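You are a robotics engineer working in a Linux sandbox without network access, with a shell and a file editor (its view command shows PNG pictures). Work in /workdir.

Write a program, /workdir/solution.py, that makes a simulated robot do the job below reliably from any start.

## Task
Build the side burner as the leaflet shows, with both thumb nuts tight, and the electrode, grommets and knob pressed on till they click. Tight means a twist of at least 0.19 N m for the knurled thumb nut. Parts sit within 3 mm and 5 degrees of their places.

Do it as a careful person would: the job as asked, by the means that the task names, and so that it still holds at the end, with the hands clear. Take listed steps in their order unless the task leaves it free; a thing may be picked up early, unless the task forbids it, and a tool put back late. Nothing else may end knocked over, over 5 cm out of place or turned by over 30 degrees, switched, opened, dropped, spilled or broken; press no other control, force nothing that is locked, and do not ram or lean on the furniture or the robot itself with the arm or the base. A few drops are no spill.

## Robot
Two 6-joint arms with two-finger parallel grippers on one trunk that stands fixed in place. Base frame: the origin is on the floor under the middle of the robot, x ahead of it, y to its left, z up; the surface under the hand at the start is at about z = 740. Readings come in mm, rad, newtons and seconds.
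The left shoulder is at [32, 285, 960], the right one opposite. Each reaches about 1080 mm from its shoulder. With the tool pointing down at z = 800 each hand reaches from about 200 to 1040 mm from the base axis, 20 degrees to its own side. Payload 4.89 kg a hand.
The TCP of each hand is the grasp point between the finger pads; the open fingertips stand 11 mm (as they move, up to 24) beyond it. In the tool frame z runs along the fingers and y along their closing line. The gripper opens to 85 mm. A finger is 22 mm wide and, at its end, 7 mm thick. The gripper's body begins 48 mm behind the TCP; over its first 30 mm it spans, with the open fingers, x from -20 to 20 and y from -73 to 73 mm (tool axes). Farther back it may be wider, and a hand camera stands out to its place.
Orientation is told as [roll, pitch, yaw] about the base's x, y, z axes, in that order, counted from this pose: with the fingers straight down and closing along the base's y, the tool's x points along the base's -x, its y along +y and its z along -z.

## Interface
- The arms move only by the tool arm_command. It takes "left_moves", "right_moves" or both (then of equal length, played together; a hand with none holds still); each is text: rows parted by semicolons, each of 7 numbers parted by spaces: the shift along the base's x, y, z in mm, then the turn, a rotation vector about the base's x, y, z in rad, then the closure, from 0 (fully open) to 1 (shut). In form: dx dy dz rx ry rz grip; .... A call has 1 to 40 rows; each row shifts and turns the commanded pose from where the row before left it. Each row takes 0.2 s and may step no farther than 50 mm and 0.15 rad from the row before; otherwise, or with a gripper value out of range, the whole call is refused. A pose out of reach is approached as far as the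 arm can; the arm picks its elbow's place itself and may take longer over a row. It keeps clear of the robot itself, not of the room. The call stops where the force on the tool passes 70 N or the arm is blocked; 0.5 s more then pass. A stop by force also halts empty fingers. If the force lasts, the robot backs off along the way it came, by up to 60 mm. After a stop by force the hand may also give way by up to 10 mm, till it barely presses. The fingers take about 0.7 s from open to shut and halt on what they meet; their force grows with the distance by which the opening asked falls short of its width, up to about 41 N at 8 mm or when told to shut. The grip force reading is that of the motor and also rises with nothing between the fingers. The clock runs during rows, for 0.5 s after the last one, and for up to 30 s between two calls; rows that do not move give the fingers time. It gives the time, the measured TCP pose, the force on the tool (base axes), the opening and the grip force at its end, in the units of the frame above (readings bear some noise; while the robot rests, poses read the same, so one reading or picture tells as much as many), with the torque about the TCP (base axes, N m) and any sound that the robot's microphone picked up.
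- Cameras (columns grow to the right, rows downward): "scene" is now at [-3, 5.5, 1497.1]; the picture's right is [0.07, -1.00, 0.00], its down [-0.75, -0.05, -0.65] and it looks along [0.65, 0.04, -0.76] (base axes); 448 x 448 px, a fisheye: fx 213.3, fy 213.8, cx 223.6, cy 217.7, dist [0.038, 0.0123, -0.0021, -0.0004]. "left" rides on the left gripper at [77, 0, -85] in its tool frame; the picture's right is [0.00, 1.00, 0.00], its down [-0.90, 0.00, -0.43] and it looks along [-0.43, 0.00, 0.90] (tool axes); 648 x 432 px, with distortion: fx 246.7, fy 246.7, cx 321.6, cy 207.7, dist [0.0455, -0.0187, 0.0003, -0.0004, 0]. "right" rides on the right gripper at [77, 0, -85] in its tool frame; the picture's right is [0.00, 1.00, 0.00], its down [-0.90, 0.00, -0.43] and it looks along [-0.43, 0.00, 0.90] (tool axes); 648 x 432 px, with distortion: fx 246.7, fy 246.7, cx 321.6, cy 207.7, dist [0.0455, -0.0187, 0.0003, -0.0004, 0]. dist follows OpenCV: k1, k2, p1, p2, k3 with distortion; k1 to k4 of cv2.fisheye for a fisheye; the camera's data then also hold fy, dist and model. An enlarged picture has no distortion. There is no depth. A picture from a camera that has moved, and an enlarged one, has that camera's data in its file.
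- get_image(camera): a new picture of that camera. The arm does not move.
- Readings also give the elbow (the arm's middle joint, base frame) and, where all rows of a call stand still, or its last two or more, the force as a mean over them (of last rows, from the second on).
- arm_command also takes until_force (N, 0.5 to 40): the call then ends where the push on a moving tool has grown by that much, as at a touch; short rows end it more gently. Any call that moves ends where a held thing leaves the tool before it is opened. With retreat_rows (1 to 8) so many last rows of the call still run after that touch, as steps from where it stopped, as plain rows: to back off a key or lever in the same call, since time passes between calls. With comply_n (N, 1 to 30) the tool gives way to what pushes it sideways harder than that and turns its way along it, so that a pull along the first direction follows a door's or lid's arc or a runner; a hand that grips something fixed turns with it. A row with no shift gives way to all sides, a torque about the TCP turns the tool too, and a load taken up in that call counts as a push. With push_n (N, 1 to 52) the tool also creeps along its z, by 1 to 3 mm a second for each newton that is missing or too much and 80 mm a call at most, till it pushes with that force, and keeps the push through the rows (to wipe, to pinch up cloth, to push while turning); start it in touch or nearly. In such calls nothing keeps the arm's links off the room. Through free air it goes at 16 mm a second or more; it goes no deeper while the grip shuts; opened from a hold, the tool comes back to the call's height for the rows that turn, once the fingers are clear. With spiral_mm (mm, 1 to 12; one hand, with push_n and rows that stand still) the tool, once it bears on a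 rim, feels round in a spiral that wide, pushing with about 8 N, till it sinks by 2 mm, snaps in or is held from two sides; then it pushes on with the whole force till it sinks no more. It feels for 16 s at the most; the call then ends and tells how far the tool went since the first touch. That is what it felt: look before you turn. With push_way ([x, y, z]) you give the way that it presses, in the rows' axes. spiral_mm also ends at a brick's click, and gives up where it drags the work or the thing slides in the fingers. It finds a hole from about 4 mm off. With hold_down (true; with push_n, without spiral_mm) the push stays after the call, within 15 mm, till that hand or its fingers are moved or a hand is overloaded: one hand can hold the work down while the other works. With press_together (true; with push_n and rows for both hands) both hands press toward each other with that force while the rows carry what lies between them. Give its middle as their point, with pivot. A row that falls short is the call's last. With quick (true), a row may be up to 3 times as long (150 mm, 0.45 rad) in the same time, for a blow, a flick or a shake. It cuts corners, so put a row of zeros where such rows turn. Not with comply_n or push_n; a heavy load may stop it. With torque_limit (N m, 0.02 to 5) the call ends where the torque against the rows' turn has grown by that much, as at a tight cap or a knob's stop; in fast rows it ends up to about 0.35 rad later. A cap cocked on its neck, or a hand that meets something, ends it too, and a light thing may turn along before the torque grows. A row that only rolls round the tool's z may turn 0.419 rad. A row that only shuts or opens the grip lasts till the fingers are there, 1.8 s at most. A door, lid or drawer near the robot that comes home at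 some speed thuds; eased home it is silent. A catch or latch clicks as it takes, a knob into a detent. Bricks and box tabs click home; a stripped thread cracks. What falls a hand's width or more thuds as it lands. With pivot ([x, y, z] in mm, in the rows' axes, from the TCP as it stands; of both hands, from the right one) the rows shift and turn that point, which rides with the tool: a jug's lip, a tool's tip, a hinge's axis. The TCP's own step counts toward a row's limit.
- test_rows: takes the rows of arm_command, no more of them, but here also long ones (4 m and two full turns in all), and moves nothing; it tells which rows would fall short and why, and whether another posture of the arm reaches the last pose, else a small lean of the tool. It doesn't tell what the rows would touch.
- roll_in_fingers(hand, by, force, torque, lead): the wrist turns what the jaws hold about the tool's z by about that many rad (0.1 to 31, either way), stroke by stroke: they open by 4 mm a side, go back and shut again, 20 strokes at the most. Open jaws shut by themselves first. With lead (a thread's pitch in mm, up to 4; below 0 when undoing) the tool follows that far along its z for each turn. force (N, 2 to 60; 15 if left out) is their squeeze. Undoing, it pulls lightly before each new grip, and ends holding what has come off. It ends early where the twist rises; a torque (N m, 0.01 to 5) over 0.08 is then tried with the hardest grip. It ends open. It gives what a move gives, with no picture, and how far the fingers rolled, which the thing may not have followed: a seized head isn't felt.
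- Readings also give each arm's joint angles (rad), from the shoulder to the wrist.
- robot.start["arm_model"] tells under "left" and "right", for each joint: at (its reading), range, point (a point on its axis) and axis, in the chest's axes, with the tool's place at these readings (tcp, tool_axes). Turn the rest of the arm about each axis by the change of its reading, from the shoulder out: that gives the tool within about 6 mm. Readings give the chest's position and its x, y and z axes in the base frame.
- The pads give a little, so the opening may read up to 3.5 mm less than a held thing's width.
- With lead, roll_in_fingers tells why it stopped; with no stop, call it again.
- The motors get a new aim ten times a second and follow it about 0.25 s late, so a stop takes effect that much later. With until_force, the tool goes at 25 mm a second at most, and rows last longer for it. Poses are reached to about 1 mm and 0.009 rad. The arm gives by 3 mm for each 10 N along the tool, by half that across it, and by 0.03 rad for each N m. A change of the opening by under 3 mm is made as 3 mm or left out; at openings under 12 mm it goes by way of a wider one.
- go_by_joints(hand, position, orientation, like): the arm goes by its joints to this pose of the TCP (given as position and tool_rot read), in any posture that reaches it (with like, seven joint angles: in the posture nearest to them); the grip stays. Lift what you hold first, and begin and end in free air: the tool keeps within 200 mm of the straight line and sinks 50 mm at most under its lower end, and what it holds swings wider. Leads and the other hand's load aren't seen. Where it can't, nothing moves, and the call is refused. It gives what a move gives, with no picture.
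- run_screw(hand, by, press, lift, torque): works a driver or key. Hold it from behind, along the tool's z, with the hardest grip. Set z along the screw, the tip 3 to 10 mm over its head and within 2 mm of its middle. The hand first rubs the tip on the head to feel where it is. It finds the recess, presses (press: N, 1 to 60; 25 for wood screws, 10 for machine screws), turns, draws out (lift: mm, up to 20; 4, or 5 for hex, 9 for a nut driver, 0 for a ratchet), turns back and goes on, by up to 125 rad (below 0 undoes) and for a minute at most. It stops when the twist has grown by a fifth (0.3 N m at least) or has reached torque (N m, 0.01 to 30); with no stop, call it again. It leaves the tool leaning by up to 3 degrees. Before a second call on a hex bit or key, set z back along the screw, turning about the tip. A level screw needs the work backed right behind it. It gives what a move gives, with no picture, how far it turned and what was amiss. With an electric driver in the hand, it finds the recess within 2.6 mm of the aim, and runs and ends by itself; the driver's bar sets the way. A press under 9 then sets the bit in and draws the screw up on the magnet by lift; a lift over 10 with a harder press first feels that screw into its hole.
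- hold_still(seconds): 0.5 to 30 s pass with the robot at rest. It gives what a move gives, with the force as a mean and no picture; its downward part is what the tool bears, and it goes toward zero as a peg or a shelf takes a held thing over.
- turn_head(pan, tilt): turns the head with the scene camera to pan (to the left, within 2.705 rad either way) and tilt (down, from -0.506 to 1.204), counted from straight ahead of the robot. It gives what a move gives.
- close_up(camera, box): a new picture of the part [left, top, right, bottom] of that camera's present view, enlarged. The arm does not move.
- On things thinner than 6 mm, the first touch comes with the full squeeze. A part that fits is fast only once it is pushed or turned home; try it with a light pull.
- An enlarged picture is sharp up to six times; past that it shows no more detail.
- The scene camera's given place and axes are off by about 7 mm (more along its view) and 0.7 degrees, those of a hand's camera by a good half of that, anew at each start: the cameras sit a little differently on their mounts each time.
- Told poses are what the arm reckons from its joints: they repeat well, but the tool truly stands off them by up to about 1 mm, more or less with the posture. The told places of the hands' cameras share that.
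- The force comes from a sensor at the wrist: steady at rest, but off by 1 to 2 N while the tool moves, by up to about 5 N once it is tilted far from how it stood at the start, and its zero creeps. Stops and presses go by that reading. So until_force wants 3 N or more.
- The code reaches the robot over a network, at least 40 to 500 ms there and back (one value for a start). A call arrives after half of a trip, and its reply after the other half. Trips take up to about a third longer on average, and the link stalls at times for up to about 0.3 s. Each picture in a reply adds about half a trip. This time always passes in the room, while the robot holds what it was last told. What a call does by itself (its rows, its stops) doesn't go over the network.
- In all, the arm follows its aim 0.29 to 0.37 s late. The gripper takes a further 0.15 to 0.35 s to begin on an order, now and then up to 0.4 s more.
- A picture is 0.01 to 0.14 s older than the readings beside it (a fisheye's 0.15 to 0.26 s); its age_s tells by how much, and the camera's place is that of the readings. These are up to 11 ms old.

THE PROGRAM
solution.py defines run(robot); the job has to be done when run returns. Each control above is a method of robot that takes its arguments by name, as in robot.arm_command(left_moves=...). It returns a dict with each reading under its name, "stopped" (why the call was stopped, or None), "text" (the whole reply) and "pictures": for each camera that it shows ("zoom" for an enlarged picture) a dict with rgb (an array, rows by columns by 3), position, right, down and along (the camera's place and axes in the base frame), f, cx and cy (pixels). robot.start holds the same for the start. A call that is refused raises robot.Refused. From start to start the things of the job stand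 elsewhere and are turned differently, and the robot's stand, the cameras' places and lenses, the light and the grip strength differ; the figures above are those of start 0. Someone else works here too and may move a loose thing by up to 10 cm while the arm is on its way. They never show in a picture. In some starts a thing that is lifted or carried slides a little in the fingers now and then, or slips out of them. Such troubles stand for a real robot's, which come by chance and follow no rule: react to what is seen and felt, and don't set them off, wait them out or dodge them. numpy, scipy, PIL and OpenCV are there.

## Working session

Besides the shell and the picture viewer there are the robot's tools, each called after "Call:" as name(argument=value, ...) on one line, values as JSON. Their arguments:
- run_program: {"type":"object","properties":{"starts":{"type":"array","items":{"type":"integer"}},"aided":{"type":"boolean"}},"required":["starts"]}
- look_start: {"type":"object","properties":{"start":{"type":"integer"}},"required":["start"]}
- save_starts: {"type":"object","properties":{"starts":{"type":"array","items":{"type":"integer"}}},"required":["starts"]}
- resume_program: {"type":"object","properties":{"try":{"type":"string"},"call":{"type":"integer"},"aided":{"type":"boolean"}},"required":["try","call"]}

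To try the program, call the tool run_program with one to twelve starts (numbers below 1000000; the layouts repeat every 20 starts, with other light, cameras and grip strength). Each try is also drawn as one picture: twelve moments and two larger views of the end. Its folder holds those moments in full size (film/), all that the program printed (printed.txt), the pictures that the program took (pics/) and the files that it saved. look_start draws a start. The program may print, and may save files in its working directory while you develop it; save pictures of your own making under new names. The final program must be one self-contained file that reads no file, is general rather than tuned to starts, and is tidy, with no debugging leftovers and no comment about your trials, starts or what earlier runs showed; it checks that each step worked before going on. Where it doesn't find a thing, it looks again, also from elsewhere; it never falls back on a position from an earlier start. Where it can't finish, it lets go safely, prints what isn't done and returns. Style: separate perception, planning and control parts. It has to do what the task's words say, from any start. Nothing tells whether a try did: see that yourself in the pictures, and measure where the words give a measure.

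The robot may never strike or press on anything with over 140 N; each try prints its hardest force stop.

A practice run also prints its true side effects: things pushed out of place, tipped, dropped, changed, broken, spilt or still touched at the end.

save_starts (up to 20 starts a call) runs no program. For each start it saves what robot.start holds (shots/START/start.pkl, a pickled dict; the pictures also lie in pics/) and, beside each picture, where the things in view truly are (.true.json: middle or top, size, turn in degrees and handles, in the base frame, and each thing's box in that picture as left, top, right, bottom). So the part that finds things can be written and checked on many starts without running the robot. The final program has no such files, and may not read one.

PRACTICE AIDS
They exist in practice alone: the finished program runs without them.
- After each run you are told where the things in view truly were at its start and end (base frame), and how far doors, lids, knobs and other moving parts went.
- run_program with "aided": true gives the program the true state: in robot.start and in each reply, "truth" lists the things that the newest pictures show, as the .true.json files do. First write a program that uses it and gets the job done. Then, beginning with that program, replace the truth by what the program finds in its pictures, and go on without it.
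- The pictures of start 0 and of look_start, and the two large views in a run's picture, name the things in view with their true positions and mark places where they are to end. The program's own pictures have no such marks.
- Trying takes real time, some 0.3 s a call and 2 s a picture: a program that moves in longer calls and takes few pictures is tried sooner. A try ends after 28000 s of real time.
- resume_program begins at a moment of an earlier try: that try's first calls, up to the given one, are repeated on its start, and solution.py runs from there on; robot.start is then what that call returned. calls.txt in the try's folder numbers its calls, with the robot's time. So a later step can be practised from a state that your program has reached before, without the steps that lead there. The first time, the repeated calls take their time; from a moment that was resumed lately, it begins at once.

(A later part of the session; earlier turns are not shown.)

Call:
run_program(starts=[4003,4005,4009,4013,4018,4014])

```text
start 4003: the program ran to its end; ended at 1371 s after 414 calls; force stops 0; side effects: none; picture: runs/039_start4003/film.png
truly, at the start (base frame, mm): side burner pan middle [656.0, 95.0, 773.0], turned -104.0 degrees; burner base middle [616.0, 382.0, 751.0], turned -81.0 degrees; brass flame ring middle [507.0, 394.0, 749.0], turned 49.0 degrees; burner cap middle [529.0, 533.0, 747.0], turned 77.0 degrees; pan support middle [815.0, 457.0, 767.0], turned -67.0 degrees; wind guard middle [791.0, -147.0, 767.0], turned -87.0 degrees; wind guard middle [910.0, -337.0, 767.0], turned -33.0 degrees; red grommet middle [542.0, -384.0, 749.0], turned 38.0 degrees; red grommet middle [589.0, -400.0, 749.0], turned -138.0 degrees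; red grommet middle [758.0, -298.0, 749.0], turned -170.0 degrees; red grommet middle [714.0, -399.0, 749.0], turned 112.0 degrees; white electrode middle [749.0, -248.0, 746.0], turned 117.0 degrees; small black knob middle [564.0, -265.0, 753.0], turned -46.0 degrees; knurled thumb nut middle [924.0, -159.0, 747.0], turned -3.0 degrees; knurled thumb nut middle [798.0, -319.0, 747.0], turned 171.0 degrees; small parts board middle [659.0, -211.0, 753.0], turned -90.0 degrees
truly, at the end (base frame, mm): side burner pan middle [656.0, 95.0, 773.0], turned -104.0 degrees; burner base middle [674.0, 81.0, 801.0], turned -104.0 degrees; brass flame ring middle [674.0, 81.0, 815.0], turned 20.0 degrees; burner cap middle [674.0, 81.0, 825.0], turned 33.0 degrees; pan support middle [674.0, 81.0, 822.0], turned -104.0 degrees; wind guard middle [705.0, 9.0, 817.0], turned 166.0 degrees; wind guard middle [734.0, 131.0, 817.0], turned -103.0 degrees; red grommet middle [589.0, 30.0, 793.0], turned 70.0 degrees; red grommet middle [622.0, 166.0, 793.0], turned -96.0 degrees; white electrode middle [631.0, 92.0, 801.0], turned 175.0 degrees; small black knob middle [542.0, 36.0, 806.0], turned -105.0 degrees; knurled thumb nut middle [659.0, 21.0, 801.0], turned -33.0 degrees; knurled thumb nut middle [688.0, 141.0, 801.0], turned 175.0 degrees; gas valve middle [666.0, -714.0, 793.0], turned -94.0 degrees; gas valve middle [666.0, -778.0, 793.0], turned -90.0 degrees
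Trying anew, as the wind guard doesn't sit as it should.
Trying anew, as the wind guard isn't where it was seen.
The burner is built.

start 4005: the program ran to its end; ended at 1523 s after 437 calls; force stops 0; side effects: none; picture: runs/039_start4005/film.png
truly, at the start (base frame, mm): side burner pan middle [787.0, 50.0, 773.0], turned -86.0 degrees; burner base middle [589.0, 530.0, 751.0], turned 126.0 degrees; brass flame ring middle [541.0, 134.0, 749.0], turned 22.0 degrees; burner cap middle [572.0, 381.0, 747.0], turned 136.0 degrees; pan support middle [782.0, 329.0, 767.0], turned -90.0 degrees; wind guard middle [850.0, -195.0, 767.0], turned -90.0 degrees; wind guard middle [856.0, -321.0, 767.0], turned -98.0 degrees; red grommet middle [632.0, -429.0, 749.0], turned 12.0 degrees; red grommet middle [782.0, -245.0, 749.0], turned -92.0 degrees; red grommet middle [512.0, -9.0, 749.0], turned 16.0 degrees; red grommet middle [987.0, -344.0, 749.0], turned 117.0 degrees; white electrode middle [777.0, -431.0, 746.0], turned 73.0 degrees; small black knob middle [960.0, -266.0, 753.0], turned 95.0 degrees; knurled thumb nut middle [960.0, -202.0, 747.0], turned 168.0 degrees; knurled thumb nut middle [634.0, -255.0, 747.0], turned -28.0 degrees; small parts board middle [709.0, -261.0, 753.0], turned -90.0 degrees
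truly, at the end (base frame, mm): side burner pan middle [787.0, 50.0, 773.0], turned -86.0 degrees; burner base middle [807.0, 42.0, 801.0], turned 94.0 degrees; brass flame ring middle [808.0, 42.0, 815.0], turned 25.0 degrees; burner cap middle [808.0, 42.0, 825.0], turned 110.0 degrees; pan support middle [807.0, 42.0, 822.0], turned -86.0 degrees; wind guard middle [860.0, -17.0, 817.0], turned -176.0 degrees; wind guard middle [851.0, 108.0, 817.0], turned -86.0 degrees; red grommet middle [872.0, 117.0, 793.0], turned 11.0 degrees; red grommet middle [733.0, 107.0, 793.0], turned -54.0 degrees; red grommet middle [742.0, -33.0, 793.0], turned 11.0 degrees; red grommet middle [882.0, -23.0, 793.0], turned 147.0 degrees; white electrode middle [763.0, 39.0, 801.0], turned -161.0 degrees; small black knob middle [696.0, -41.0, 806.0], turned -85.0 degrees; knurled thumb nut middle [803.0, 104.0, 801.0], turned -175.0 degrees; knurled thumb nut middle [812.0, -20.0, 801.0], turned -3.0 degrees; gas valve middle [716.0, -764.0, 793.0], turned -94.0 degrees
Trying anew, as the left hand was stopped (stopped in row 5 (left hand): the held thing left the tool; the commanded pose is now the measured one).
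The burner is built.

start 4009: the program ran to its end; ended at 1369 s after 383 calls; force stops 0; side effects: none; picture: runs/039_start4009/film.png
truly, at the start (base frame, mm): side burner pan middle [570.0, -13.0, 773.0], turned -2.0 degrees; burner base middle [676.0, 228.0, 751.0], turned 0.0 degrees; brass flame ring middle [522.0, 297.0, 749.0], turned -128.0 degrees; burner cap middle [445.0, 190.0, 747.0], turned -122.0 degrees; pan support middle [738.0, 381.0, 767.0], turned -77.0 degrees; wind guard middle [749.0, -293.0, 767.0], turned -85.0 degrees; wind guard middle [749.0, -449.0, 767.0], turned -11.0 degrees; red grommet middle [501.0, -396.0, 749.0], turned 43.0 degrees; red grommet middle [405.0, -203.0, 749.0], turned 13.0 degrees; red grommet middle [838.0, -362.0, 749.0], turned 65.0 degrees; red grommet middle [509.0, -300.0, 749.0], turned 17.0 degrees; white electrode middle [726.0, -197.0, 746.0], turned -169.0 degrees; small black knob middle [587.0, -193.0, 753.0], turned -179.0 degrees; knurled thumb nut middle [653.0, -214.0, 752.0], turned 13.0 degrees; knurled thumb nut middle [603.0, -517.0, 747.0], turned 38.0 degrees; small parts board middle [609.0, -361.0, 753.0], turned -90.0 degrees
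truly, at the end (base frame, mm): side burner pan middle [569.0, -13.0, 773.0], turned -2.0 degrees; burner base middle [579.0, 8.0, 801.0], turned -1.0 degrees; brass flame ring middle [580.0, 7.0, 815.0], turned -145.0 degrees; burner cap middle [580.0, 8.0, 825.0], turned -124.0 degrees; pan support middle [579.0, 7.0, 821.0], turned -92.0 degrees; wind guard middle [643.0, 54.0, 817.0], turned -92.0 degrees; wind guard middle [518.0, 57.0, 817.0], turned -2.0 degrees; red grommet middle [511.0, 79.0, 793.0], turned 83.0 degrees; red grommet middle [507.0, -61.0, 793.0], turned 15.0 degrees; red grommet middle [651.0, 75.0, 793.0], turned 156.0 degrees; red grommet middle [647.0, -65.0, 793.0], turned 33.0 degrees; white electrode middle [578.0, -37.0, 801.0], turned -158.0 degrees; small black knob middle [651.0, -112.0, 806.0], turned -1.0 degrees; knurled thumb nut middle [641.0, 5.0, 801.0], turned 92.0 degrees; knurled thumb nut middle [517.0, 9.0, 801.0], turned 118.0 degrees; small parts board middle [609.0, -361.0, 753.0], turned -90.0 degrees
The burner is built.

start 4013: the program ran to its end; ended at 1102 s after 348 calls; force stops 0; side effects: none; picture: runs/039_start4013/film.png
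truly, at the start (base frame, mm): side burner pan middle [642.0, -108.0, 773.0], turned -2.0 degrees; burner base middle [476.0, 118.0, 751.0], turned -24.0 degrees; brass flame ring middle [574.0, 275.0, 749.0], turned 17.0 degrees; burner cap middle [868.0, 331.0, 747.0], turned -145.0 degrees; pan support middle [723.0, 134.0, 767.0], turned -100.0 degrees; wind guard middle [811.0, -332.0, 767.0], turned -86.0 degrees; wind guard middle [870.0, -501.0, 767.0], turned -163.0 degrees; red grommet middle [719.0, -270.0, 749.0], turned 86.0 degrees; red grommet middle [480.0, -328.0, 749.0], turned 178.0 degrees; red grommet middle [620.0, -618.0, 749.0], turned 97.0 degrees; red grommet middle [573.0, -384.0, 749.0], turned 1.0 degrees; white electrode middle [778.0, -612.0, 746.0], turned 71.0 degrees; small black knob middle [595.0, -549.0, 761.0], turned 159.0 degrees; knurled thumb nut middle [656.0, -522.0, 761.0], turned 108.0 degrees; knurled thumb nut middle [725.0, -333.0, 752.0], turned 159.0 degrees; small parts board middle [659.0, -411.0, 753.0], turned -90.0 degrees
truly, at the end (base frame, mm): side burner pan middle [642.0, -108.0, 773.0], turned -2.0 degrees; burner base middle [653.0, -89.0, 801.0], turned -2.0 degrees; brass flame ring middle [653.0, -89.0, 815.0], turned -14.0 degrees; burner cap middle [653.0, -89.0, 825.0], turned 168.0 degrees; pan support middle [653.0, -88.0, 822.0], turned -92.0 degrees; wind guard middle [717.0, -43.0, 817.0], turned -92.0 degrees; wind guard middle [592.0, -39.0, 817.0], turned -2.0 degrees; red grommet middle [720.0, -161.0, 793.0], turned 5.0 degrees; red grommet middle [580.0, -156.0, 793.0], turned -175.0 degrees; red grommet middle [725.0, -21.0, 793.0], turned 95.0 degrees; red grommet middle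 [585.0, -16.0, 793.0], turned 44.0 degrees; white electrode middle [651.0, -133.0, 801.0], turned -118.0 degrees; small black knob middle [723.0, -208.0, 806.0], turned -3.0 degrees; knurled thumb nut middle [715.0, -91.0, 801.0], turned 123.0 degrees; knurled thumb nut middle [591.0, -86.0, 801.0], turned 150.0 degrees; small parts board middle [659.0, -411.0, 753.0], turned -90.0 degrees
The burner is built.

start 4018: the program ran to its end; ended at 1287 s after 376 calls; force stops 0; side effects: none; picture: runs/039_start4018/film.png
truly, at the start (base frame, mm): side burner pan middle [677.0, -46.0, 773.0], turned -179.0 degrees; burner base middle [537.0, 249.0, 751.0], turned 174.0 degrees; brass flame ring middle [479.0, 132.0, 749.0], turned -21.0 degrees; burner cap middle [554.0, 351.0, 747.0], turned 145.0 degrees; pan support middle [763.0, 231.0, 767.0], turned 88.0 degrees; wind guard middle [750.0, -295.0, 767.0], turned -90.0 degrees; wind guard middle [750.0, -435.0, 767.0], turned -90.0 degrees; red grommet middle [462.0, -214.0, 749.0], turned 170.0 degrees; red grommet middle [518.0, -542.0, 749.0], turned 104.0 degrees; red grommet middle [523.0, -418.0, 749.0], turned -94.0 degrees; red grommet middle [873.0, -340.0, 749.0], turned 105.0 degrees; white electrode middle [811.0, -217.0, 746.0], turned 161.0 degrees; small black knob middle [600.0, -312.0, 767.0], turned -4.0 degrees; knurled thumb nut middle [565.0, -549.0, 747.0], turned 77.0 degrees; knurled thumb nut middle [831.0, -480.0, 747.0], turned -140.0 degrees; small parts board middle [605.0, -352.0, 753.0], turned -98.0 degrees
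truly, at the end (base frame, mm): side burner pan middle [677.0, -46.0, 773.0], turned -179.0 degrees; burner base middle [668.0, -66.0, 801.0], turned -178.0 degrees; brass flame ring middle [668.0, -67.0, 815.0], turned -34.0 degrees; burner cap middle [668.0, -66.0, 825.0], turned 116.0 degrees; pan support middle [669.0, -66.0, 822.0], turned 91.0 degrees; wind guard middle [732.0, -112.0, 817.0], turned -178.0 degrees; wind guard middle [607.0, -115.0, 817.0], turned 91.0 degrees; red grommet middle [600.0, -138.0, 793.0], turned 133.0 degrees; red grommet middle [736.0, 6.0, 793.0], turned 144.0 degrees; red grommet middle [596.0, 2.0, 793.0], turned -126.0 degrees; red grommet middle [740.0, -134.0, 793.0], turned 129.0 degrees; white electrode middle [667.0, -22.0, 801.0], turned 114.0 degrees; small black knob middle [590.0, 49.0, 806.0], turned -178.0 degrees; knurled thumb nut middle [606.0, -68.0, 801.0], turned 97.0 degrees; knurled thumb nut middle [730.0, -65.0, 801.0], turned -131.0 degrees; small parts board middle [605.0, -352.0, 753.0], turned -98.0 degrees
The burner is built.

start 4014: the program ran to its end; ended at 1322 s after 412 calls; force stops 0; side effects: none; picture: runs/039_start4014/film.png
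truly, at the start (base frame, mm): side burner pan middle [708.0, 45.0, 773.0], turned 87.0 degrees; burner base middle [484.0, 186.0, 751.0], turned -86.0 degrees; brass flame ring middle [488.0, 368.0, 749.0], turned 24.0 degrees; burner cap middle [703.0, 547.0, 747.0], turned 26.0 degrees; pan support middle [743.0, 304.0, 767.0], turned -98.0 degrees; wind guard middle [868.0, -301.0, 767.0], turned 2.0 degrees; wind guard middle [647.0, -480.0, 767.0], turned -99.0 degrees; red grommet middle [757.0, -344.0, 749.0], turned 16.0 degrees; red grommet middle [495.0, -222.0, 749.0], turned 150.0 degrees; red grommet middle [755.0, -458.0, 749.0], turned 117.0 degrees; red grommet middle [793.0, -158.0, 749.0], turned 66.0 degrees; white electrode middle [506.0, -357.0, 746.0], turned -119.0 degrees; small black knob middle [648.0, -167.0, 767.0], turned -34.0 degrees; knurled thumb nut middle [859.0, -206.0, 747.0], turned -55.0 degrees; knurled thumb nut middle [576.0, -196.0, 747.0], turned 33.0 degrees; small parts board middle [659.0, -261.0, 753.0], turned -90.0 degrees
truly, at the end (base frame, mm): side burner pan middle [707.0, 45.0, 773.0], turned 87.0 degrees; burner base middle [688.0, 56.0, 801.0], turned -93.0 degrees; brass flame ring middle [688.0, 55.0, 815.0], turned -8.0 degrees; burner cap middle [688.0, 56.0, 825.0], turned -22.0 degrees; pan support middle [688.0, 55.0, 821.0], turned -93.0 degrees; wind guard middle [638.0, -5.0, 817.0], turned 87.0 degrees; wind guard middle [643.0, 120.0, 817.0], turned -3.0 degrees; red grommet middle [761.0, 122.0, 793.0], turned 66.0 degrees; red grommet middle [615.0, -11.0, 793.0], turned 108.0 degrees; red grommet middle [621.0, 129.0, 793.0], turned 155.0 degrees; red grommet middle [754.0, -18.0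, 793.0], turned 82.0 degrees; white electrode middle [732.0, 53.0, 801.0], turned 81.0 degrees; small black knob middle [808.0, 125.0, 806.0], turned 88.0 degrees; knurled thumb nut middle [691.0, 117.0, 801.0], turned -98.0 degrees; knurled thumb nut middle [685.0, -7.0, 801.0], turned 31.0 degrees
Trying anew, as the electrode has moved.
Trying anew, as the electrode isn't where it was seen.
The burner is built.
```

```bash
cd /workdir/dev; cat endpics.py; python endpics.py 039 4003; cp /workdir/pics/end.png /workdir/pics/end_4003.png; python endpics.py 038 3012 3017; cp /workdir/pics/end.png /workdir/pics/end_3012_3017.png; for s in 039_start4003 039_start4005 039_start4009 039_start4013 039_start4018 039_start4014; do echo == $s; cat /workdir/runs/$s/printed.txt; ls /workdir/runs/$s; done
```

```text
import sys,glob,cv2,json,numpy as np,os
from S import *
# the last wide pictures taken with open fingers or with the support, that look at the pan's middle
def num(f): return int(os.path.basename(f).split('_')[0])
rows=[]
for d in sorted(glob.glob(f'/workdir/runs/{sys.argv[1]}_*')):
    if sys.argv[2:] and not any(a in d for a in sys.argv[2:]): continue
    wide=sorted(glob.glob(d+'/pics/*_left.png')+glob.glob(d+'/pics/*_right.png'),key=num)
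    best=[]
    for f in wide[len(wide)//2:]:
        im=cv2.imread(f); b,g,r=cv2.split(im.astype(int)); red=((r>1.9*g)&(r>1.9*b)&(r>70)).astype(np.uint8)
        n,_,st,_=cv2.connectedComponentsWithStats(cv2.dilate(red,np.ones((9,9)))); brass=((r>1.8*b)&(g>1.45*b)&(r>90)).sum()
        best.append((min(4,(st[1:,4]>260).sum())+num(f)/60*(brass>60),f))
    ims=[]
    for _,f in sorted(best)[-3:]:
        im=cv2.imread(f); cv2.putText(im,d[-8:]+' '+os.path.basename(f),(5,20),0,0.7,(0,255,255),2); ims.append(im)
    rows.append(np.hstack(ims))
cv2.imwrite('/workdir/pics/end.png',np.vstack(rows))
== 039_start4003
Trying anew, as the wind guard doesn't sit as it should.
Trying anew, as the wind guard isn't where it was seen.
The burner is built.
calls.txt
film
film.png
pics
printed.txt
solution.py
== 039_start4005
Trying anew, as the left hand was stopped (stopped in row 5 (left hand): the held thing left the tool; the commanded pose is now the measured one).
The burner is built.
calls.txt
film
film.png
pics
printed.txt
solution.py
== 039_start4009
The burner is built.
calls.txt
film
film.png
pics
printed.txt
solution.py
== 039_start4013
The burner is built.
calls.txt
film
film.png
pics
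printed.txt
solution.py
== 039_start4018
The burner is built.
calls.txt
film
film.png
pics
printed.txt
solution.py
== 039_start4014
Trying anew, as the electrode has moved.
Trying anew, as the electrode isn't where it was seen.
The burner is built.
calls.txt
film
film.png
pics
printed.txt
solution.py
```

View /workdir/runs/039_start4003/film.png

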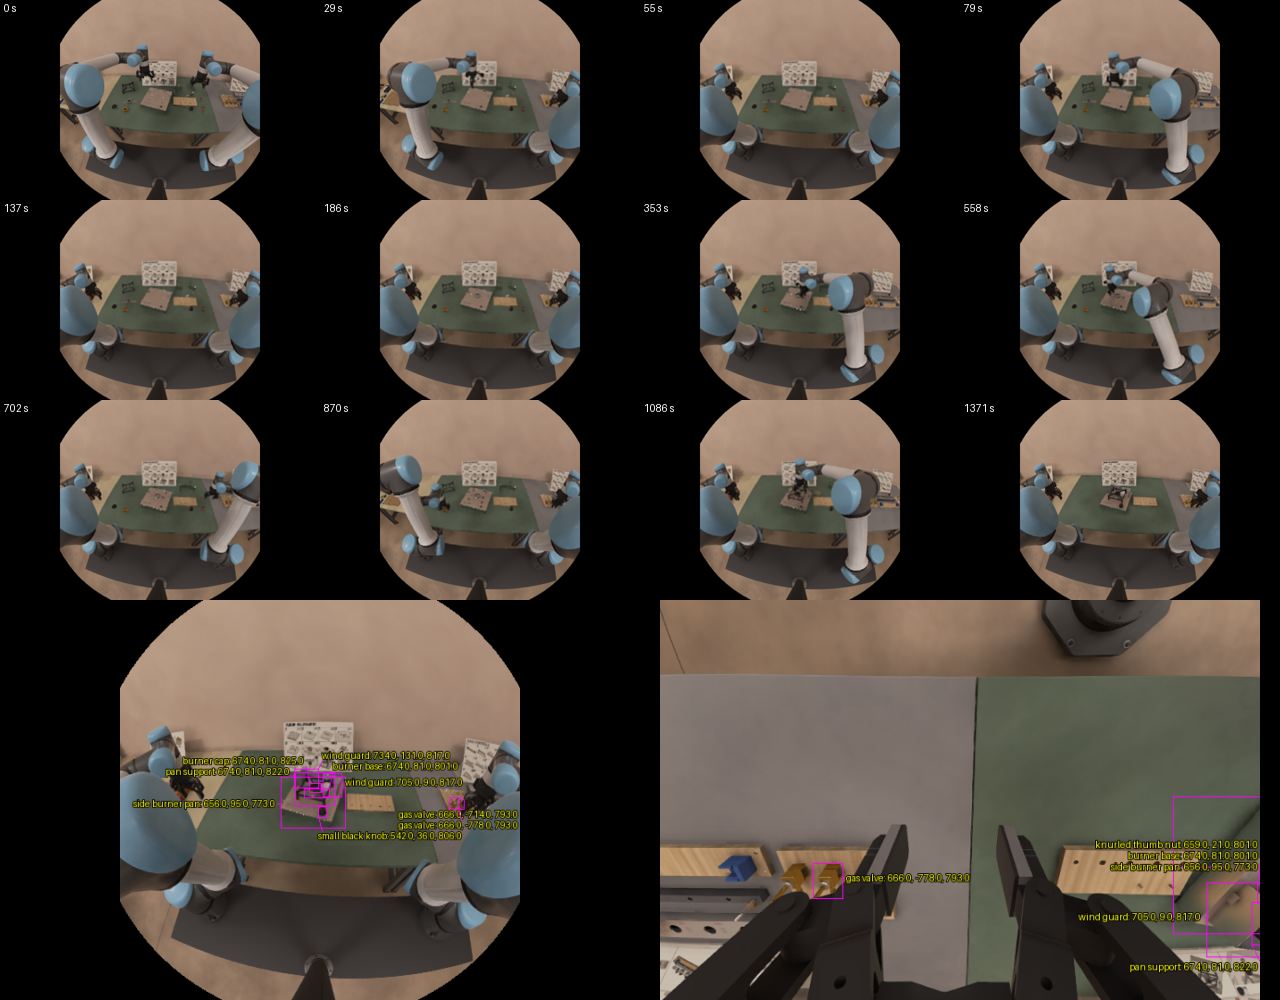

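View /workdir/pics/end_4003.png

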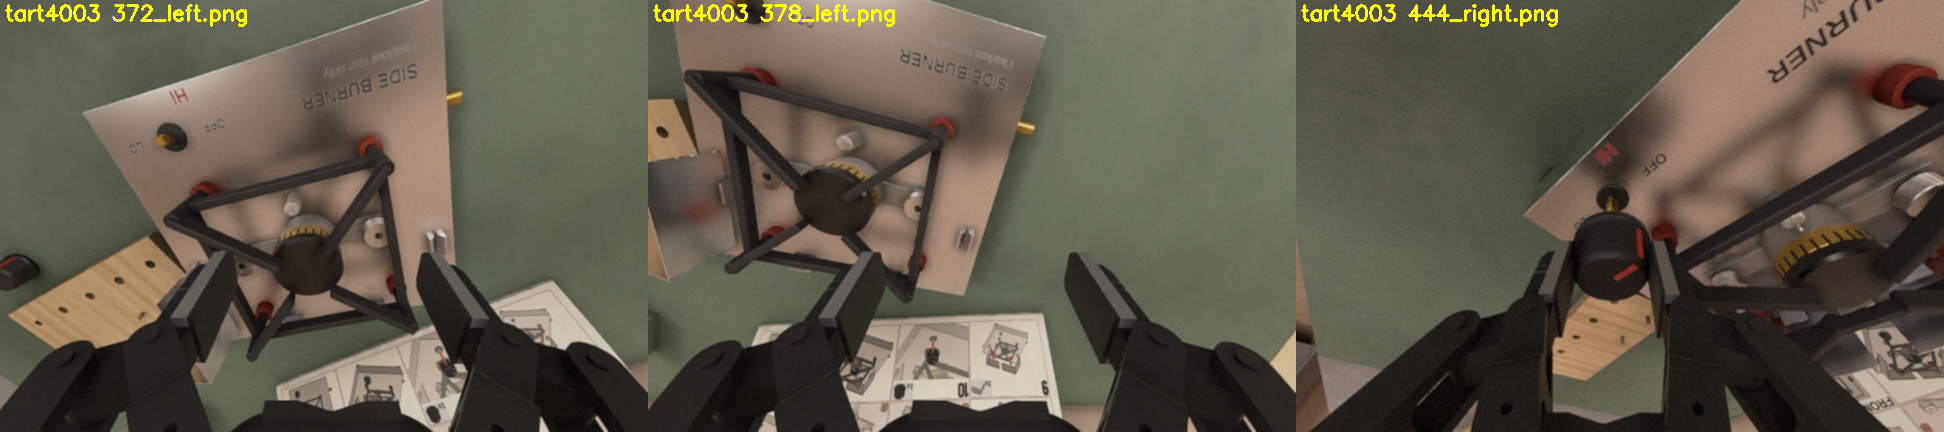

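View /workdir/pics/end_3012_3017.png

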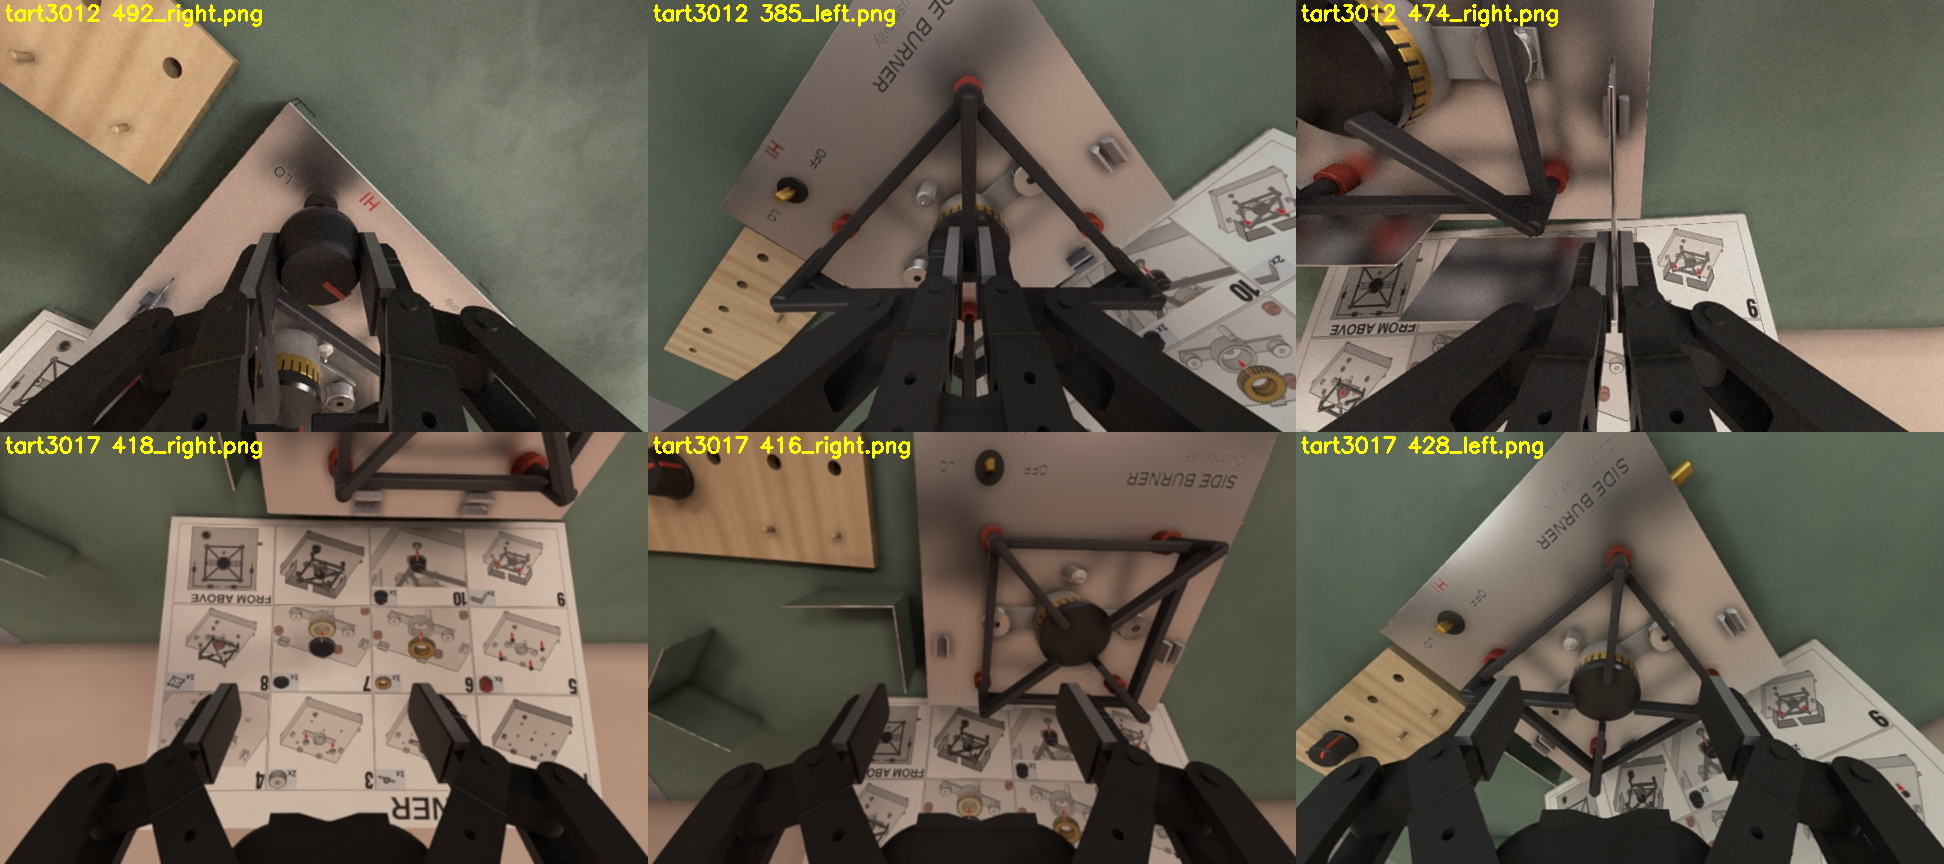

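```bash
cd /workdir; for s in runs/038_*; do echo == $s; cat $s/printed.txt; done; head -30 runs/039_start4003/calls.txt | cut -c1-220; grep -n -i "roll_in" runs/039_start4003/calls.txt | cut -c1-260; grep -n -i "click\|torque\|TIGHT" solution.py | head -50
```

```text
== runs/038_start2177
Trying anew, as the fingers didn't get the grommet.
Trying anew, as the fingers didn't get the grommet.
Trying anew, as the fingers didn't get the grommet.
Trying anew, as the fingers didn't get the grommet.
The burner is built.
== runs/038_start3001
The burner is built.
== runs/038_start3006
Trying anew, as the fingers didn't get the electrode.
Trying anew, as the electrode isn't where it was seen.
The burner is built.
== runs/038_start3007
The burner is built.
== runs/038_start3012
Trying anew, as the fingers didn't get the thumb nut.
Trying anew, as the thumb nut isn't where it was seen.
Trying anew, as the right hand was stopped (stopped in row 5 (right hand): the held thing left the tool; the commanded pose is now the measured one).
The burner is built.
== runs/038_start3016
Trying anew, as the fingers didn't get the burner base.
The burner is built.
== runs/038_start3017
Trying anew, as the wind guard doesn't go in.
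The burner is built.
== runs/038_start3019
Trying anew, as the fingers didn't get the grommet.
Trying anew, as the grommet isn't where it was seen.
The burner is built.
1 3.6 s arm_command
2 9.3 s arm_command
3 9.6 s get_image
4 11.8 s arm_command
5 12.1 s get_image
6 17.1 s arm_command
7 17.4 s get_image
8 20.1 s arm_command
9 20.3 s get_image
10 23.4 s arm_command
11 23.6 s get_image
12 28.7 s arm_command
13 29.0 s get_image
14 31.3 s arm_command
15 31.5 s get_image
16 36.9 s arm_command
17 37.2 s get_image
18 39.8 s arm_command
19 40.1 s get_image
20 42.5 s arm_command
21 42.8 s get_image
22 45.8 s arm_command
23 46.1 s get_image
24 48.8 s arm_command
25 49.0 s get_image
26 51.6 s arm_command
27 51.9 s get_image
28 54.6 s arm_command
29 59.6 s arm_command
30 59.8 s get_image
88:88 287.6 s roll_in_fingers
89:89 353.1 s roll_in_fingers
90:90 389.1 s roll_in_fingers
108:108 493.4 s roll_in_fingers
109:109 558.1 s roll_in_fingers
110:110 595.1 s roll_in_fingers
485:        self.clicked = set()   # the seats whose push fit has clicked, but may have come loose since
517:                self.clicked.add(seat)
1847:        self.snapped = False           # whether the part that it works on was heard to click home
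1929:    def press_home(self, clicked_before):
1930:        """Presses the held push fit harder and harder, and eases off. Tells whether it has clicked and stayed."""
1934:        self.snapped = self.snapped or clicked_before
1944:    def screw(self, pitch, torque):
1945:        """Turns what the fingers hold for some strokes. Tells whether it has come tight."""
1946:        self.reply = self.order("roll_in_fingers", hand=self.side, by=31.0, lead=pitch, torque=torque)
1948:        return "rose to the torque" in self.reply["text"]
1991:NUT_TORQUE = 0.3       # N m
2224:    def fix(self, hand, seat, clicked_before=False):
2228:            return any(hand.screw(STUD_PITCH, NUT_TORQUE) for _ in range(5))
2229:        return seat.fixing == "rest" or hand.press_home(clicked_before)
2235:        fixed = scene.has_entered(transfer.thing, seat) and self.fix(hand, seat, seat in scene.clicked)
2236:        scene.clicked.discard(seat)
```

```bash
cd /workdir/dev; cat m2.py; ls /workdir/runs/039_start4003/pics/*.png | xargs -n1 basename | sort -n | awk -F_ '$1>=378' | tr '\n' ' '; echo; sed -n 2200,2325p /workdir/solution.py
```

```text
import sys,glob,cv2,numpy as np,os
def num(f): return int(os.path.basename(f).split('_')[0])
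d=glob.glob(f'/workdir/runs/*{sys.argv[1]}')[-1]; a,b=map(int,sys.argv[2:4]); pat=sys.argv[4] if len(sys.argv)>4 else ''
fs=[f for f in sorted(glob.glob(d+'/pics/*.png'),key=num) if a<=num(f)<=b and (not pat or any(p in os.path.basename(f) for p in pat.split(',')))]
ims=[]
for f in fs:
    im=cv2.resize(cv2.imread(f),(324,216),interpolation=cv2.INTER_AREA); cv2.putText(im,os.path.basename(f)[:-4],(3,15),0,0.5,(0,255,255),1); ims.append(im)
ims+=[ims[0]*0]*(-len(ims)%6)
cv2.imwrite('/workdir/pics/m.png',np.vstack([np.hstack(ims[k:k+6]) for k in range(0,len(ims),6)])); print(len(fs))
378_left.png 380_left.png 382_left.png 384_left.png 386_left.png 389_zoom.png 391_zoom.png 393_zoom.png 395_zoom.png 398_zoom.png 400_zoom.png 402_zoom.png 408_zoom.png 409_right.png 410_zoom.png 414_zoom.png 416_zoom.png 418_zoom.png 420_zoom.png 425_zoom.png 426_right.png 427_zoom.png 432_zoom.png 434_zoom.png 436_zoom.png 438_zoom.png 443_zoom.png 444_right.png 445_zoom.png 456_zoom.png 
                self.in_doubt = True
                raise Trouble("the pan isn't where it was")
            target = pan @ scene.pan.pose.inverse() @ target
            scene.pan.pose = pan
        return target @ hand.hold

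    def insert(self, hand, seat, home):
        """Lowers the held part till it has entered its seat. Tells whether it has."""
        def gap():
            return hand.measured.p[2] - home.p[2]

        touched = hand.feel(home.shifted(UP * (seat.depth + 3)), home.shifted(UP * -7))
        if not touched or not hand.grips() or gap() > seat.depth + 4:
            return False
        if gap() > (1.0 if seat.fixing == "rest" else seat.free_gap):
            hand.push(8.0)
            hand.push(2.0)
        if gap() > seat.free_gap:
            hand.push(10.0, spiral_mm=3.5)
            hand.push(2.0)
        if hand.popped:
            raise Trouble("a push fit has come loose")
        return gap() <= seat.free_gap

    def fix(self, hand, seat, clicked_before=False):
        """Screws or presses home a part that has entered its seat. Tells whether it is then as fast as it should be."""
        if seat.fixing == "screw":
            hand.kind = None
            return any(hand.screw(STUD_PITCH, NUT_TORQUE) for _ in range(5))
        return seat.fixing == "rest" or hand.press_home(clicked_before)

    def put(self, transfer):
        """Brings the held part into its seat."""
        hand, scene, seat = transfer.hand, self.scene, transfer.goal.seat
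        in_pan = scene.pan.pose.inverse() @ transfer.target
        fixed = scene.has_entered(transfer.thing, seat) and self.fix(hand, seat, seat in scene.clicked)
        scene.clicked.discard(seat)
        for _ in range(3):
            if hand.kind and not fixed:
                home = self.carry(hand, transfer.goal, scene.pan.pose @ in_pan)
                fixed = self.insert(hand, seat, home) and self.fix(hand, seat)
        if hand.kind and not fixed:
            hand.failed_at.append(hand.pose)
            self.in_doubt = True
            raise Trouble(f"the {seat.kind.name} doesn't go in")
        hand.let_go(max(transfer.handle.opening, hand.opening))
        part = Thing(seat.kind, scene.pan.pose @ in_pan)
        scene.others.append(part)
        views = itertools.chain([hand.look(part.skin, 10)], self.close_views(hand, part, 10))
        fixed, hand.snapped = fixed and (hand.snapped or seat.fixing != "press"), False
        if not fixed or not any(sits(part, view, scene.around(part)) for view in views):
            raise Trouble(f"the {seat.kind.name} doesn't sit as it should")
        scene.others.remove(part)
        scene.filled.append(seat)

    def set_down(self, hand, home):
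        """Lowers the held part till it rests, which it should with the tool at home, and lets go of it."""
        hand.feel(home.shifted(UP * 3), home.shifted(UP * -8))
        part = hand.held
        hand.let_go(hand.opening + 12)
        self.scene.others.append(part)

    def recover(self, transfer):
        """Frees the hand after a trouble: a held part goes back to where it came from, or else straight down."""
        hand, origin = transfer.hand, transfer.thing.pose
        with contextlib.suppress(*SETBACKS):
            if hand.kind and hand.grips():
                self.set_down(hand, self.carry(hand, Goal({origin: 0.0}), origin))
        if hand.kind:
            self.in_doubt, self.scene.lost = True, hand.held
        with contextlib.suppress(*SETBACKS):
            if hand.kind and hand.grips():
                floor = hand.pose.shifted(UP * (TABLE_Z - 5 - hand.held.skin[:, 2].min()))
                hand.feel(floor.shifted(UP * 10), floor)
        with contextlib.suppress(*SETBACKS):
            if hand.kind or hand.pose.p[2] < (origin @ transfer.hold).p[2] + LIFT:
                hand.let_go(min(FULL_OPENING, max(transfer.handle.opening, hand.opening + 5)))

    def advance(self, step):
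        """Makes one transfer for the step."""
        transfer = None
        try:
            transfer = self.choose(step)
            self.take(transfer)
            if transfer.goal.seat:
                self.put(transfer)
            else:
                self.set_down(transfer.hand, self.carry(transfer.hand, transfer.goal, transfer.target))
        except SETBACKS as trouble:
            print(f"Trying anew, as {trouble}.")
            if transfer:
                self.recover(transfer)
        if any(hand.popped for hand in self.hands):
            self.scene.reopen()
            for hand in self.hands:
                hand.popped = False

    def complete(self, step):
        """Works at the step till its seats are filled or an earlier one has come undone."""
        for hand in self.hands:
            hand.failed_at.clear()
        for _ in range(SPARE_TRANSFERS + 2 * len(step)):
            self.advance(step)
            if self.scene.next_step is not step:
                return
        raise Trouble(f"the {step[0].kind.name} can't be built in")

    def build(self):
        """Gives the seats that are left without their part."""
        try:
            self.prepare()
            for _ in range(3 * len(STEPS)):
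                if self.scene.next_step:
                    self.complete(self.scene.next_step)
        except SETBACKS as trouble:
            print(f"Giving up, as {trouble}.")
        for hand in self.hands:
            with contextlib.suppress(*SETBACKS):
                self.park(hand)
        return self.scene.free(SEATS) if self.scene else SEATS


def run(robot):
    builder = Builder(robot)
    left = builder.build()
    print("Not done: " + ", ".join(seat.kind.name for seat in left) if left else "The burner is built.")
```

```bash
cd /workdir/dev; python m2.py 039_start4003 300 456
```

```text
62
```

View /workdir/pics/m.png

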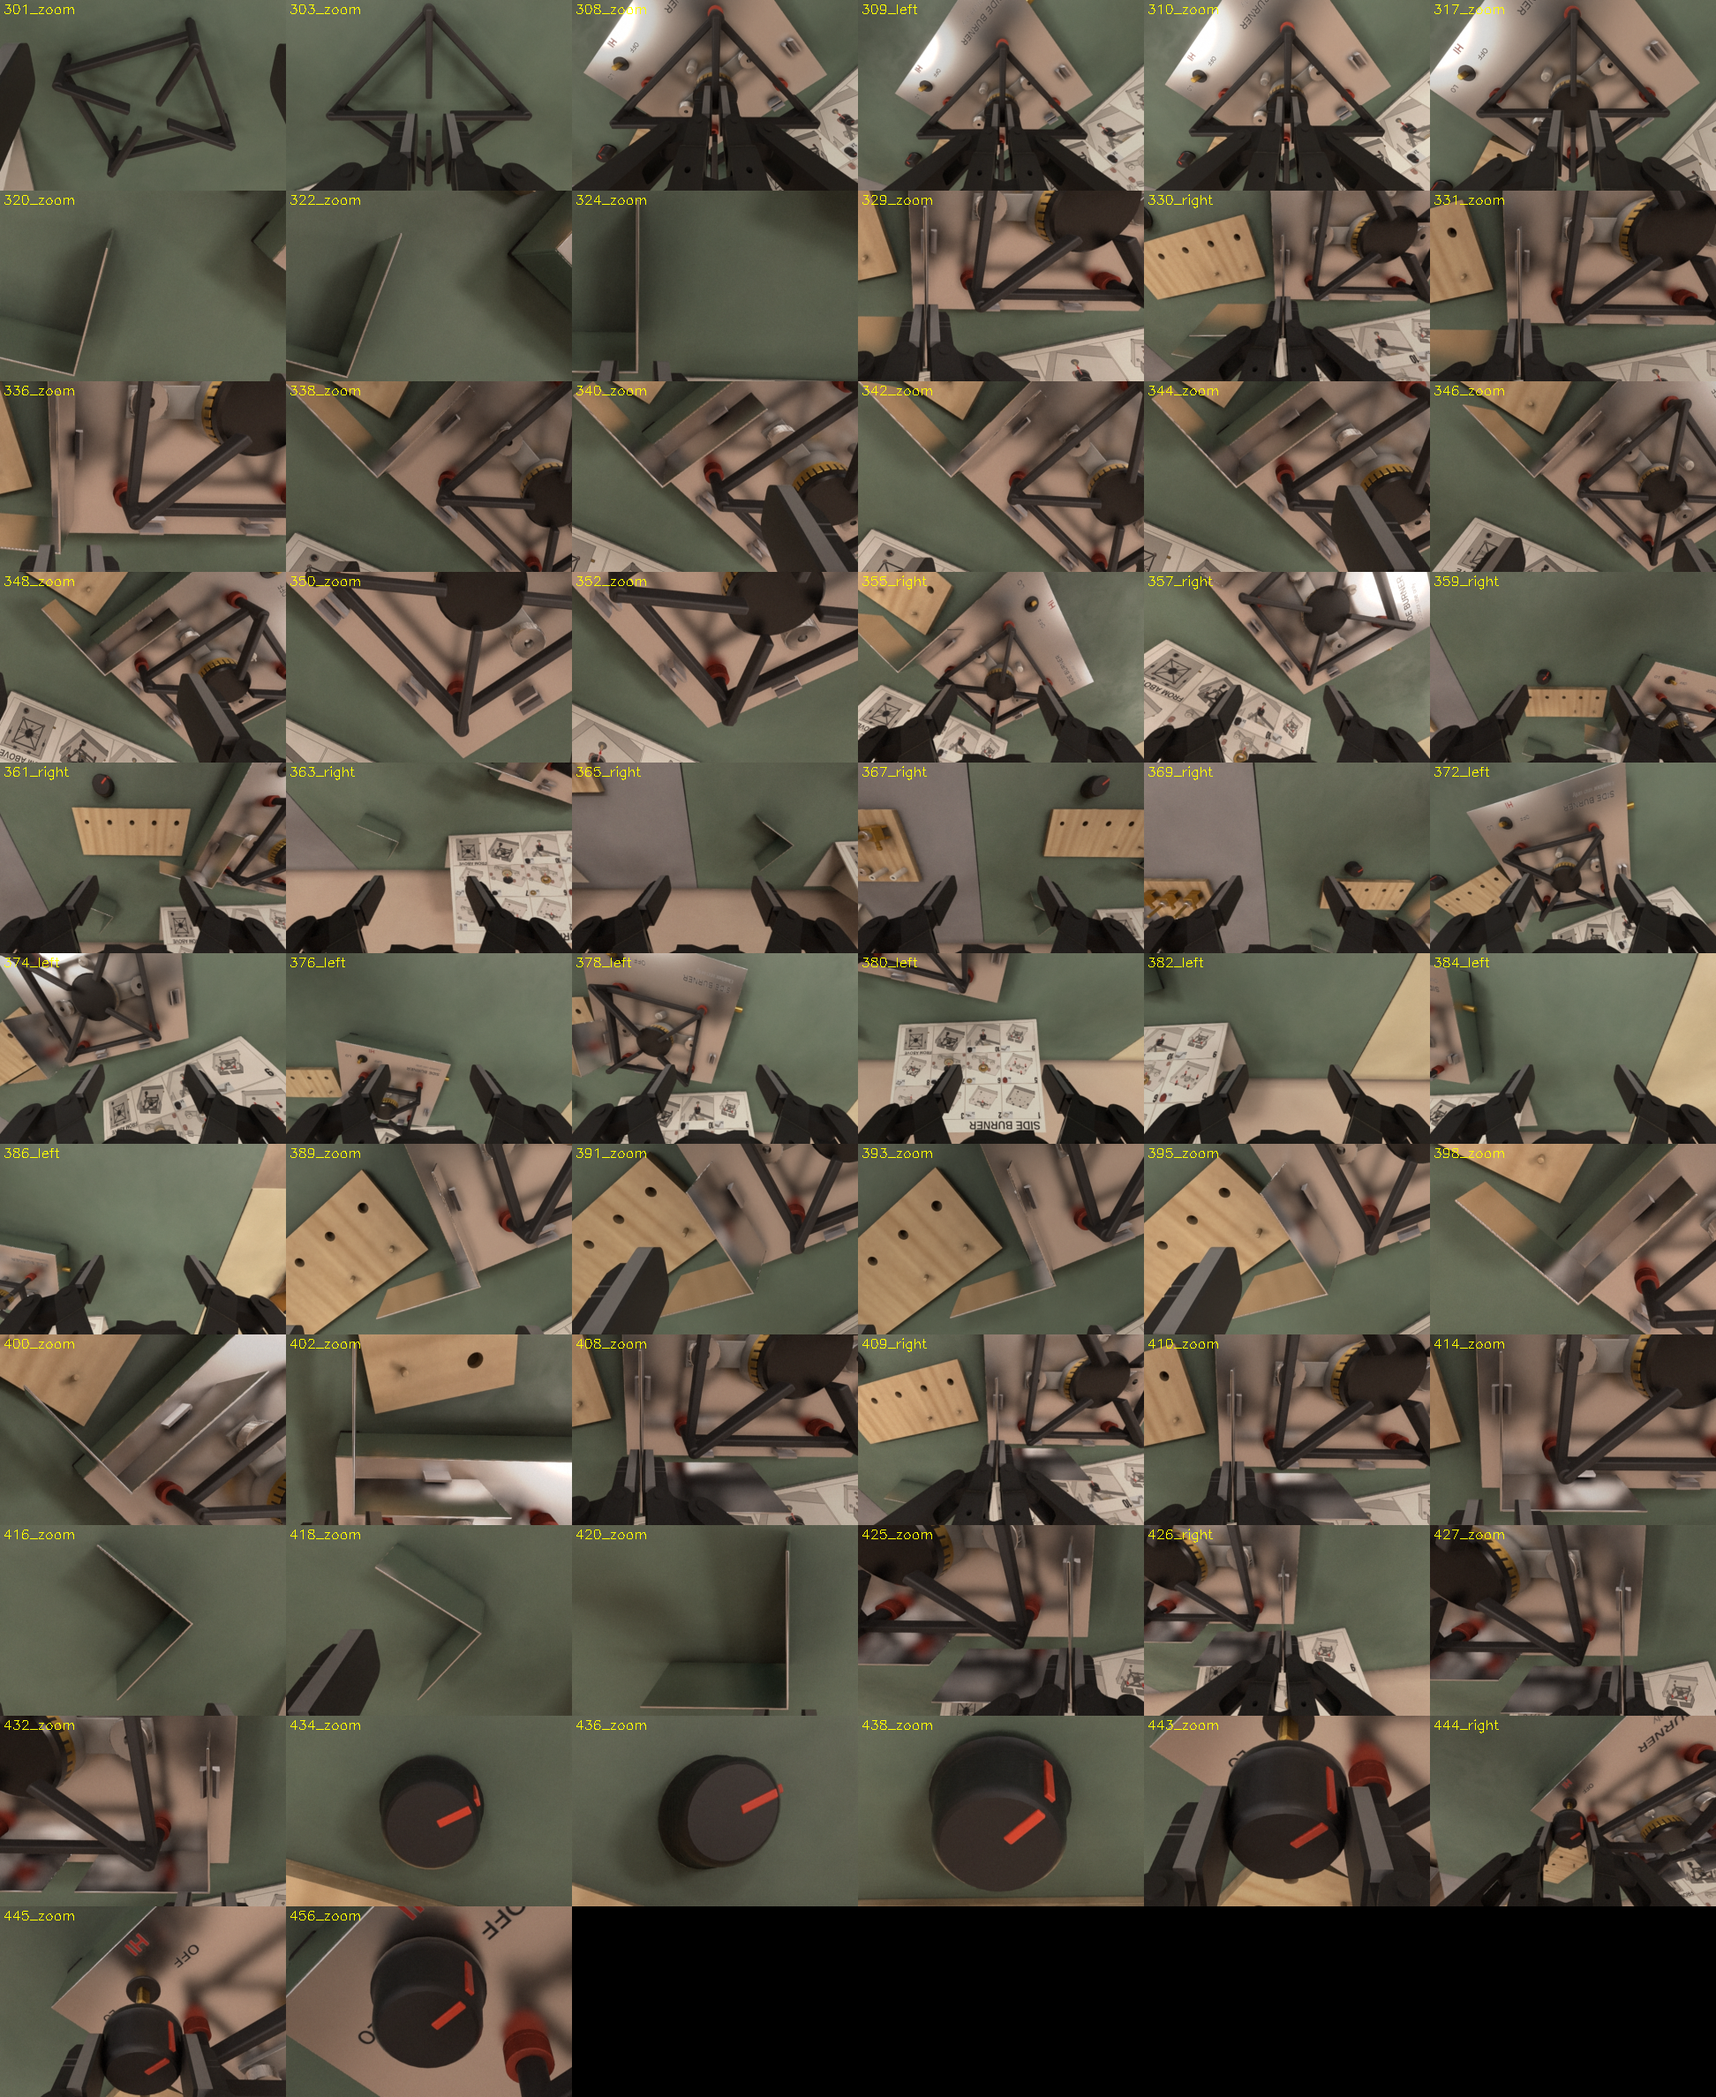

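```bash
cd /workdir/dev; for r in 039_start4005 038_start3012; do ls /workdir/runs/$r/pics/*.png | xargs -n1 basename | sort -n | grep -v zoom | tr '\n' ' '; echo; echo; done; md5sum /workdir/solution.py /workdir/runs/039_start4005/solution.py /workdir/runs/038_start3012/solution.py; grep -n "open(\|pickle\|truth\|imread\|imwrite" /workdir/solution.py
```

```text
000_left.png 000_right.png 000_scene.png 004_left.png 006_left.png 009_left.png 011_left.png 014_left.png 017_left.png 019_left.png 022_left.png 024_left.png 027_left.png 029_left.png 032_left.png 034_left.png 039_right.png 041_right.png 044_right.png 046_right.png 049_right.png 052_right.png 054_right.png 057_right.png 059_right.png 062_right.png 064_right.png 067_right.png 069_right.png 087_left.png 089_left.png 091_left.png 094_left.png 096_left.png 098_left.png 101_left.png 103_left.png 107_right.png 109_right.png 111_right.png 113_right.png 116_right.png 118_right.png 120_right.png 122_right.png 143_left.png 179_right.png 208_left.png 234_right.png 271_right.png 313_left.png 338_right.png 361_right.png 385_left.png 403_left.png 421_left.png 439_right.png 457_right.png 475_right.png 

000_left.png 000_right.png 000_scene.png 004_left.png 006_left.png 009_left.png 011_left.png 014_left.png 016_left.png 019_left.png 022_left.png 024_left.png 026_left.png 029_left.png 031_left.png 033_left.png 037_right.png 040_right.png 042_right.png 045_right.png 047_right.png 050_right.png 052_right.png 055_right.png 057_right.png 059_right.png 062_right.png 064_right.png 066_right.png 082_left.png 113_right.png 115_right.png 117_right.png 119_right.png 122_right.png 124_right.png 126_right.png 128_right.png 132_left.png 134_left.png 136_left.png 138_left.png 140_left.png 143_left.png 145_left.png 147_left.png 166_right.png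 190_right.png 228_right.png 256_left.png 278_left.png 302_right.png 325_right.png 349_left.png 367_left.png 385_left.png 407_right.png 409_right.png 411_right.png 413_right.png 415_right.png 417_right.png 419_right.png 421_right.png 424_left.png 426_left.png 428_left.png 430_left.png 432_left.png 434_left.png 436_left.png 438_left.png 456_right.png 474_right.png 492_right.png 

eb01051bb35db924166119aa426bfa04  /workdir/solution.py
eb01051bb35db924166119aa426bfa04  /workdir/runs/039_start4005/solution.py
eb01051bb35db924166119aa426bfa04  /workdir/runs/038_start3012/solution.py
512:    def reopen(self):
2293:            self.scene.reopen()
```

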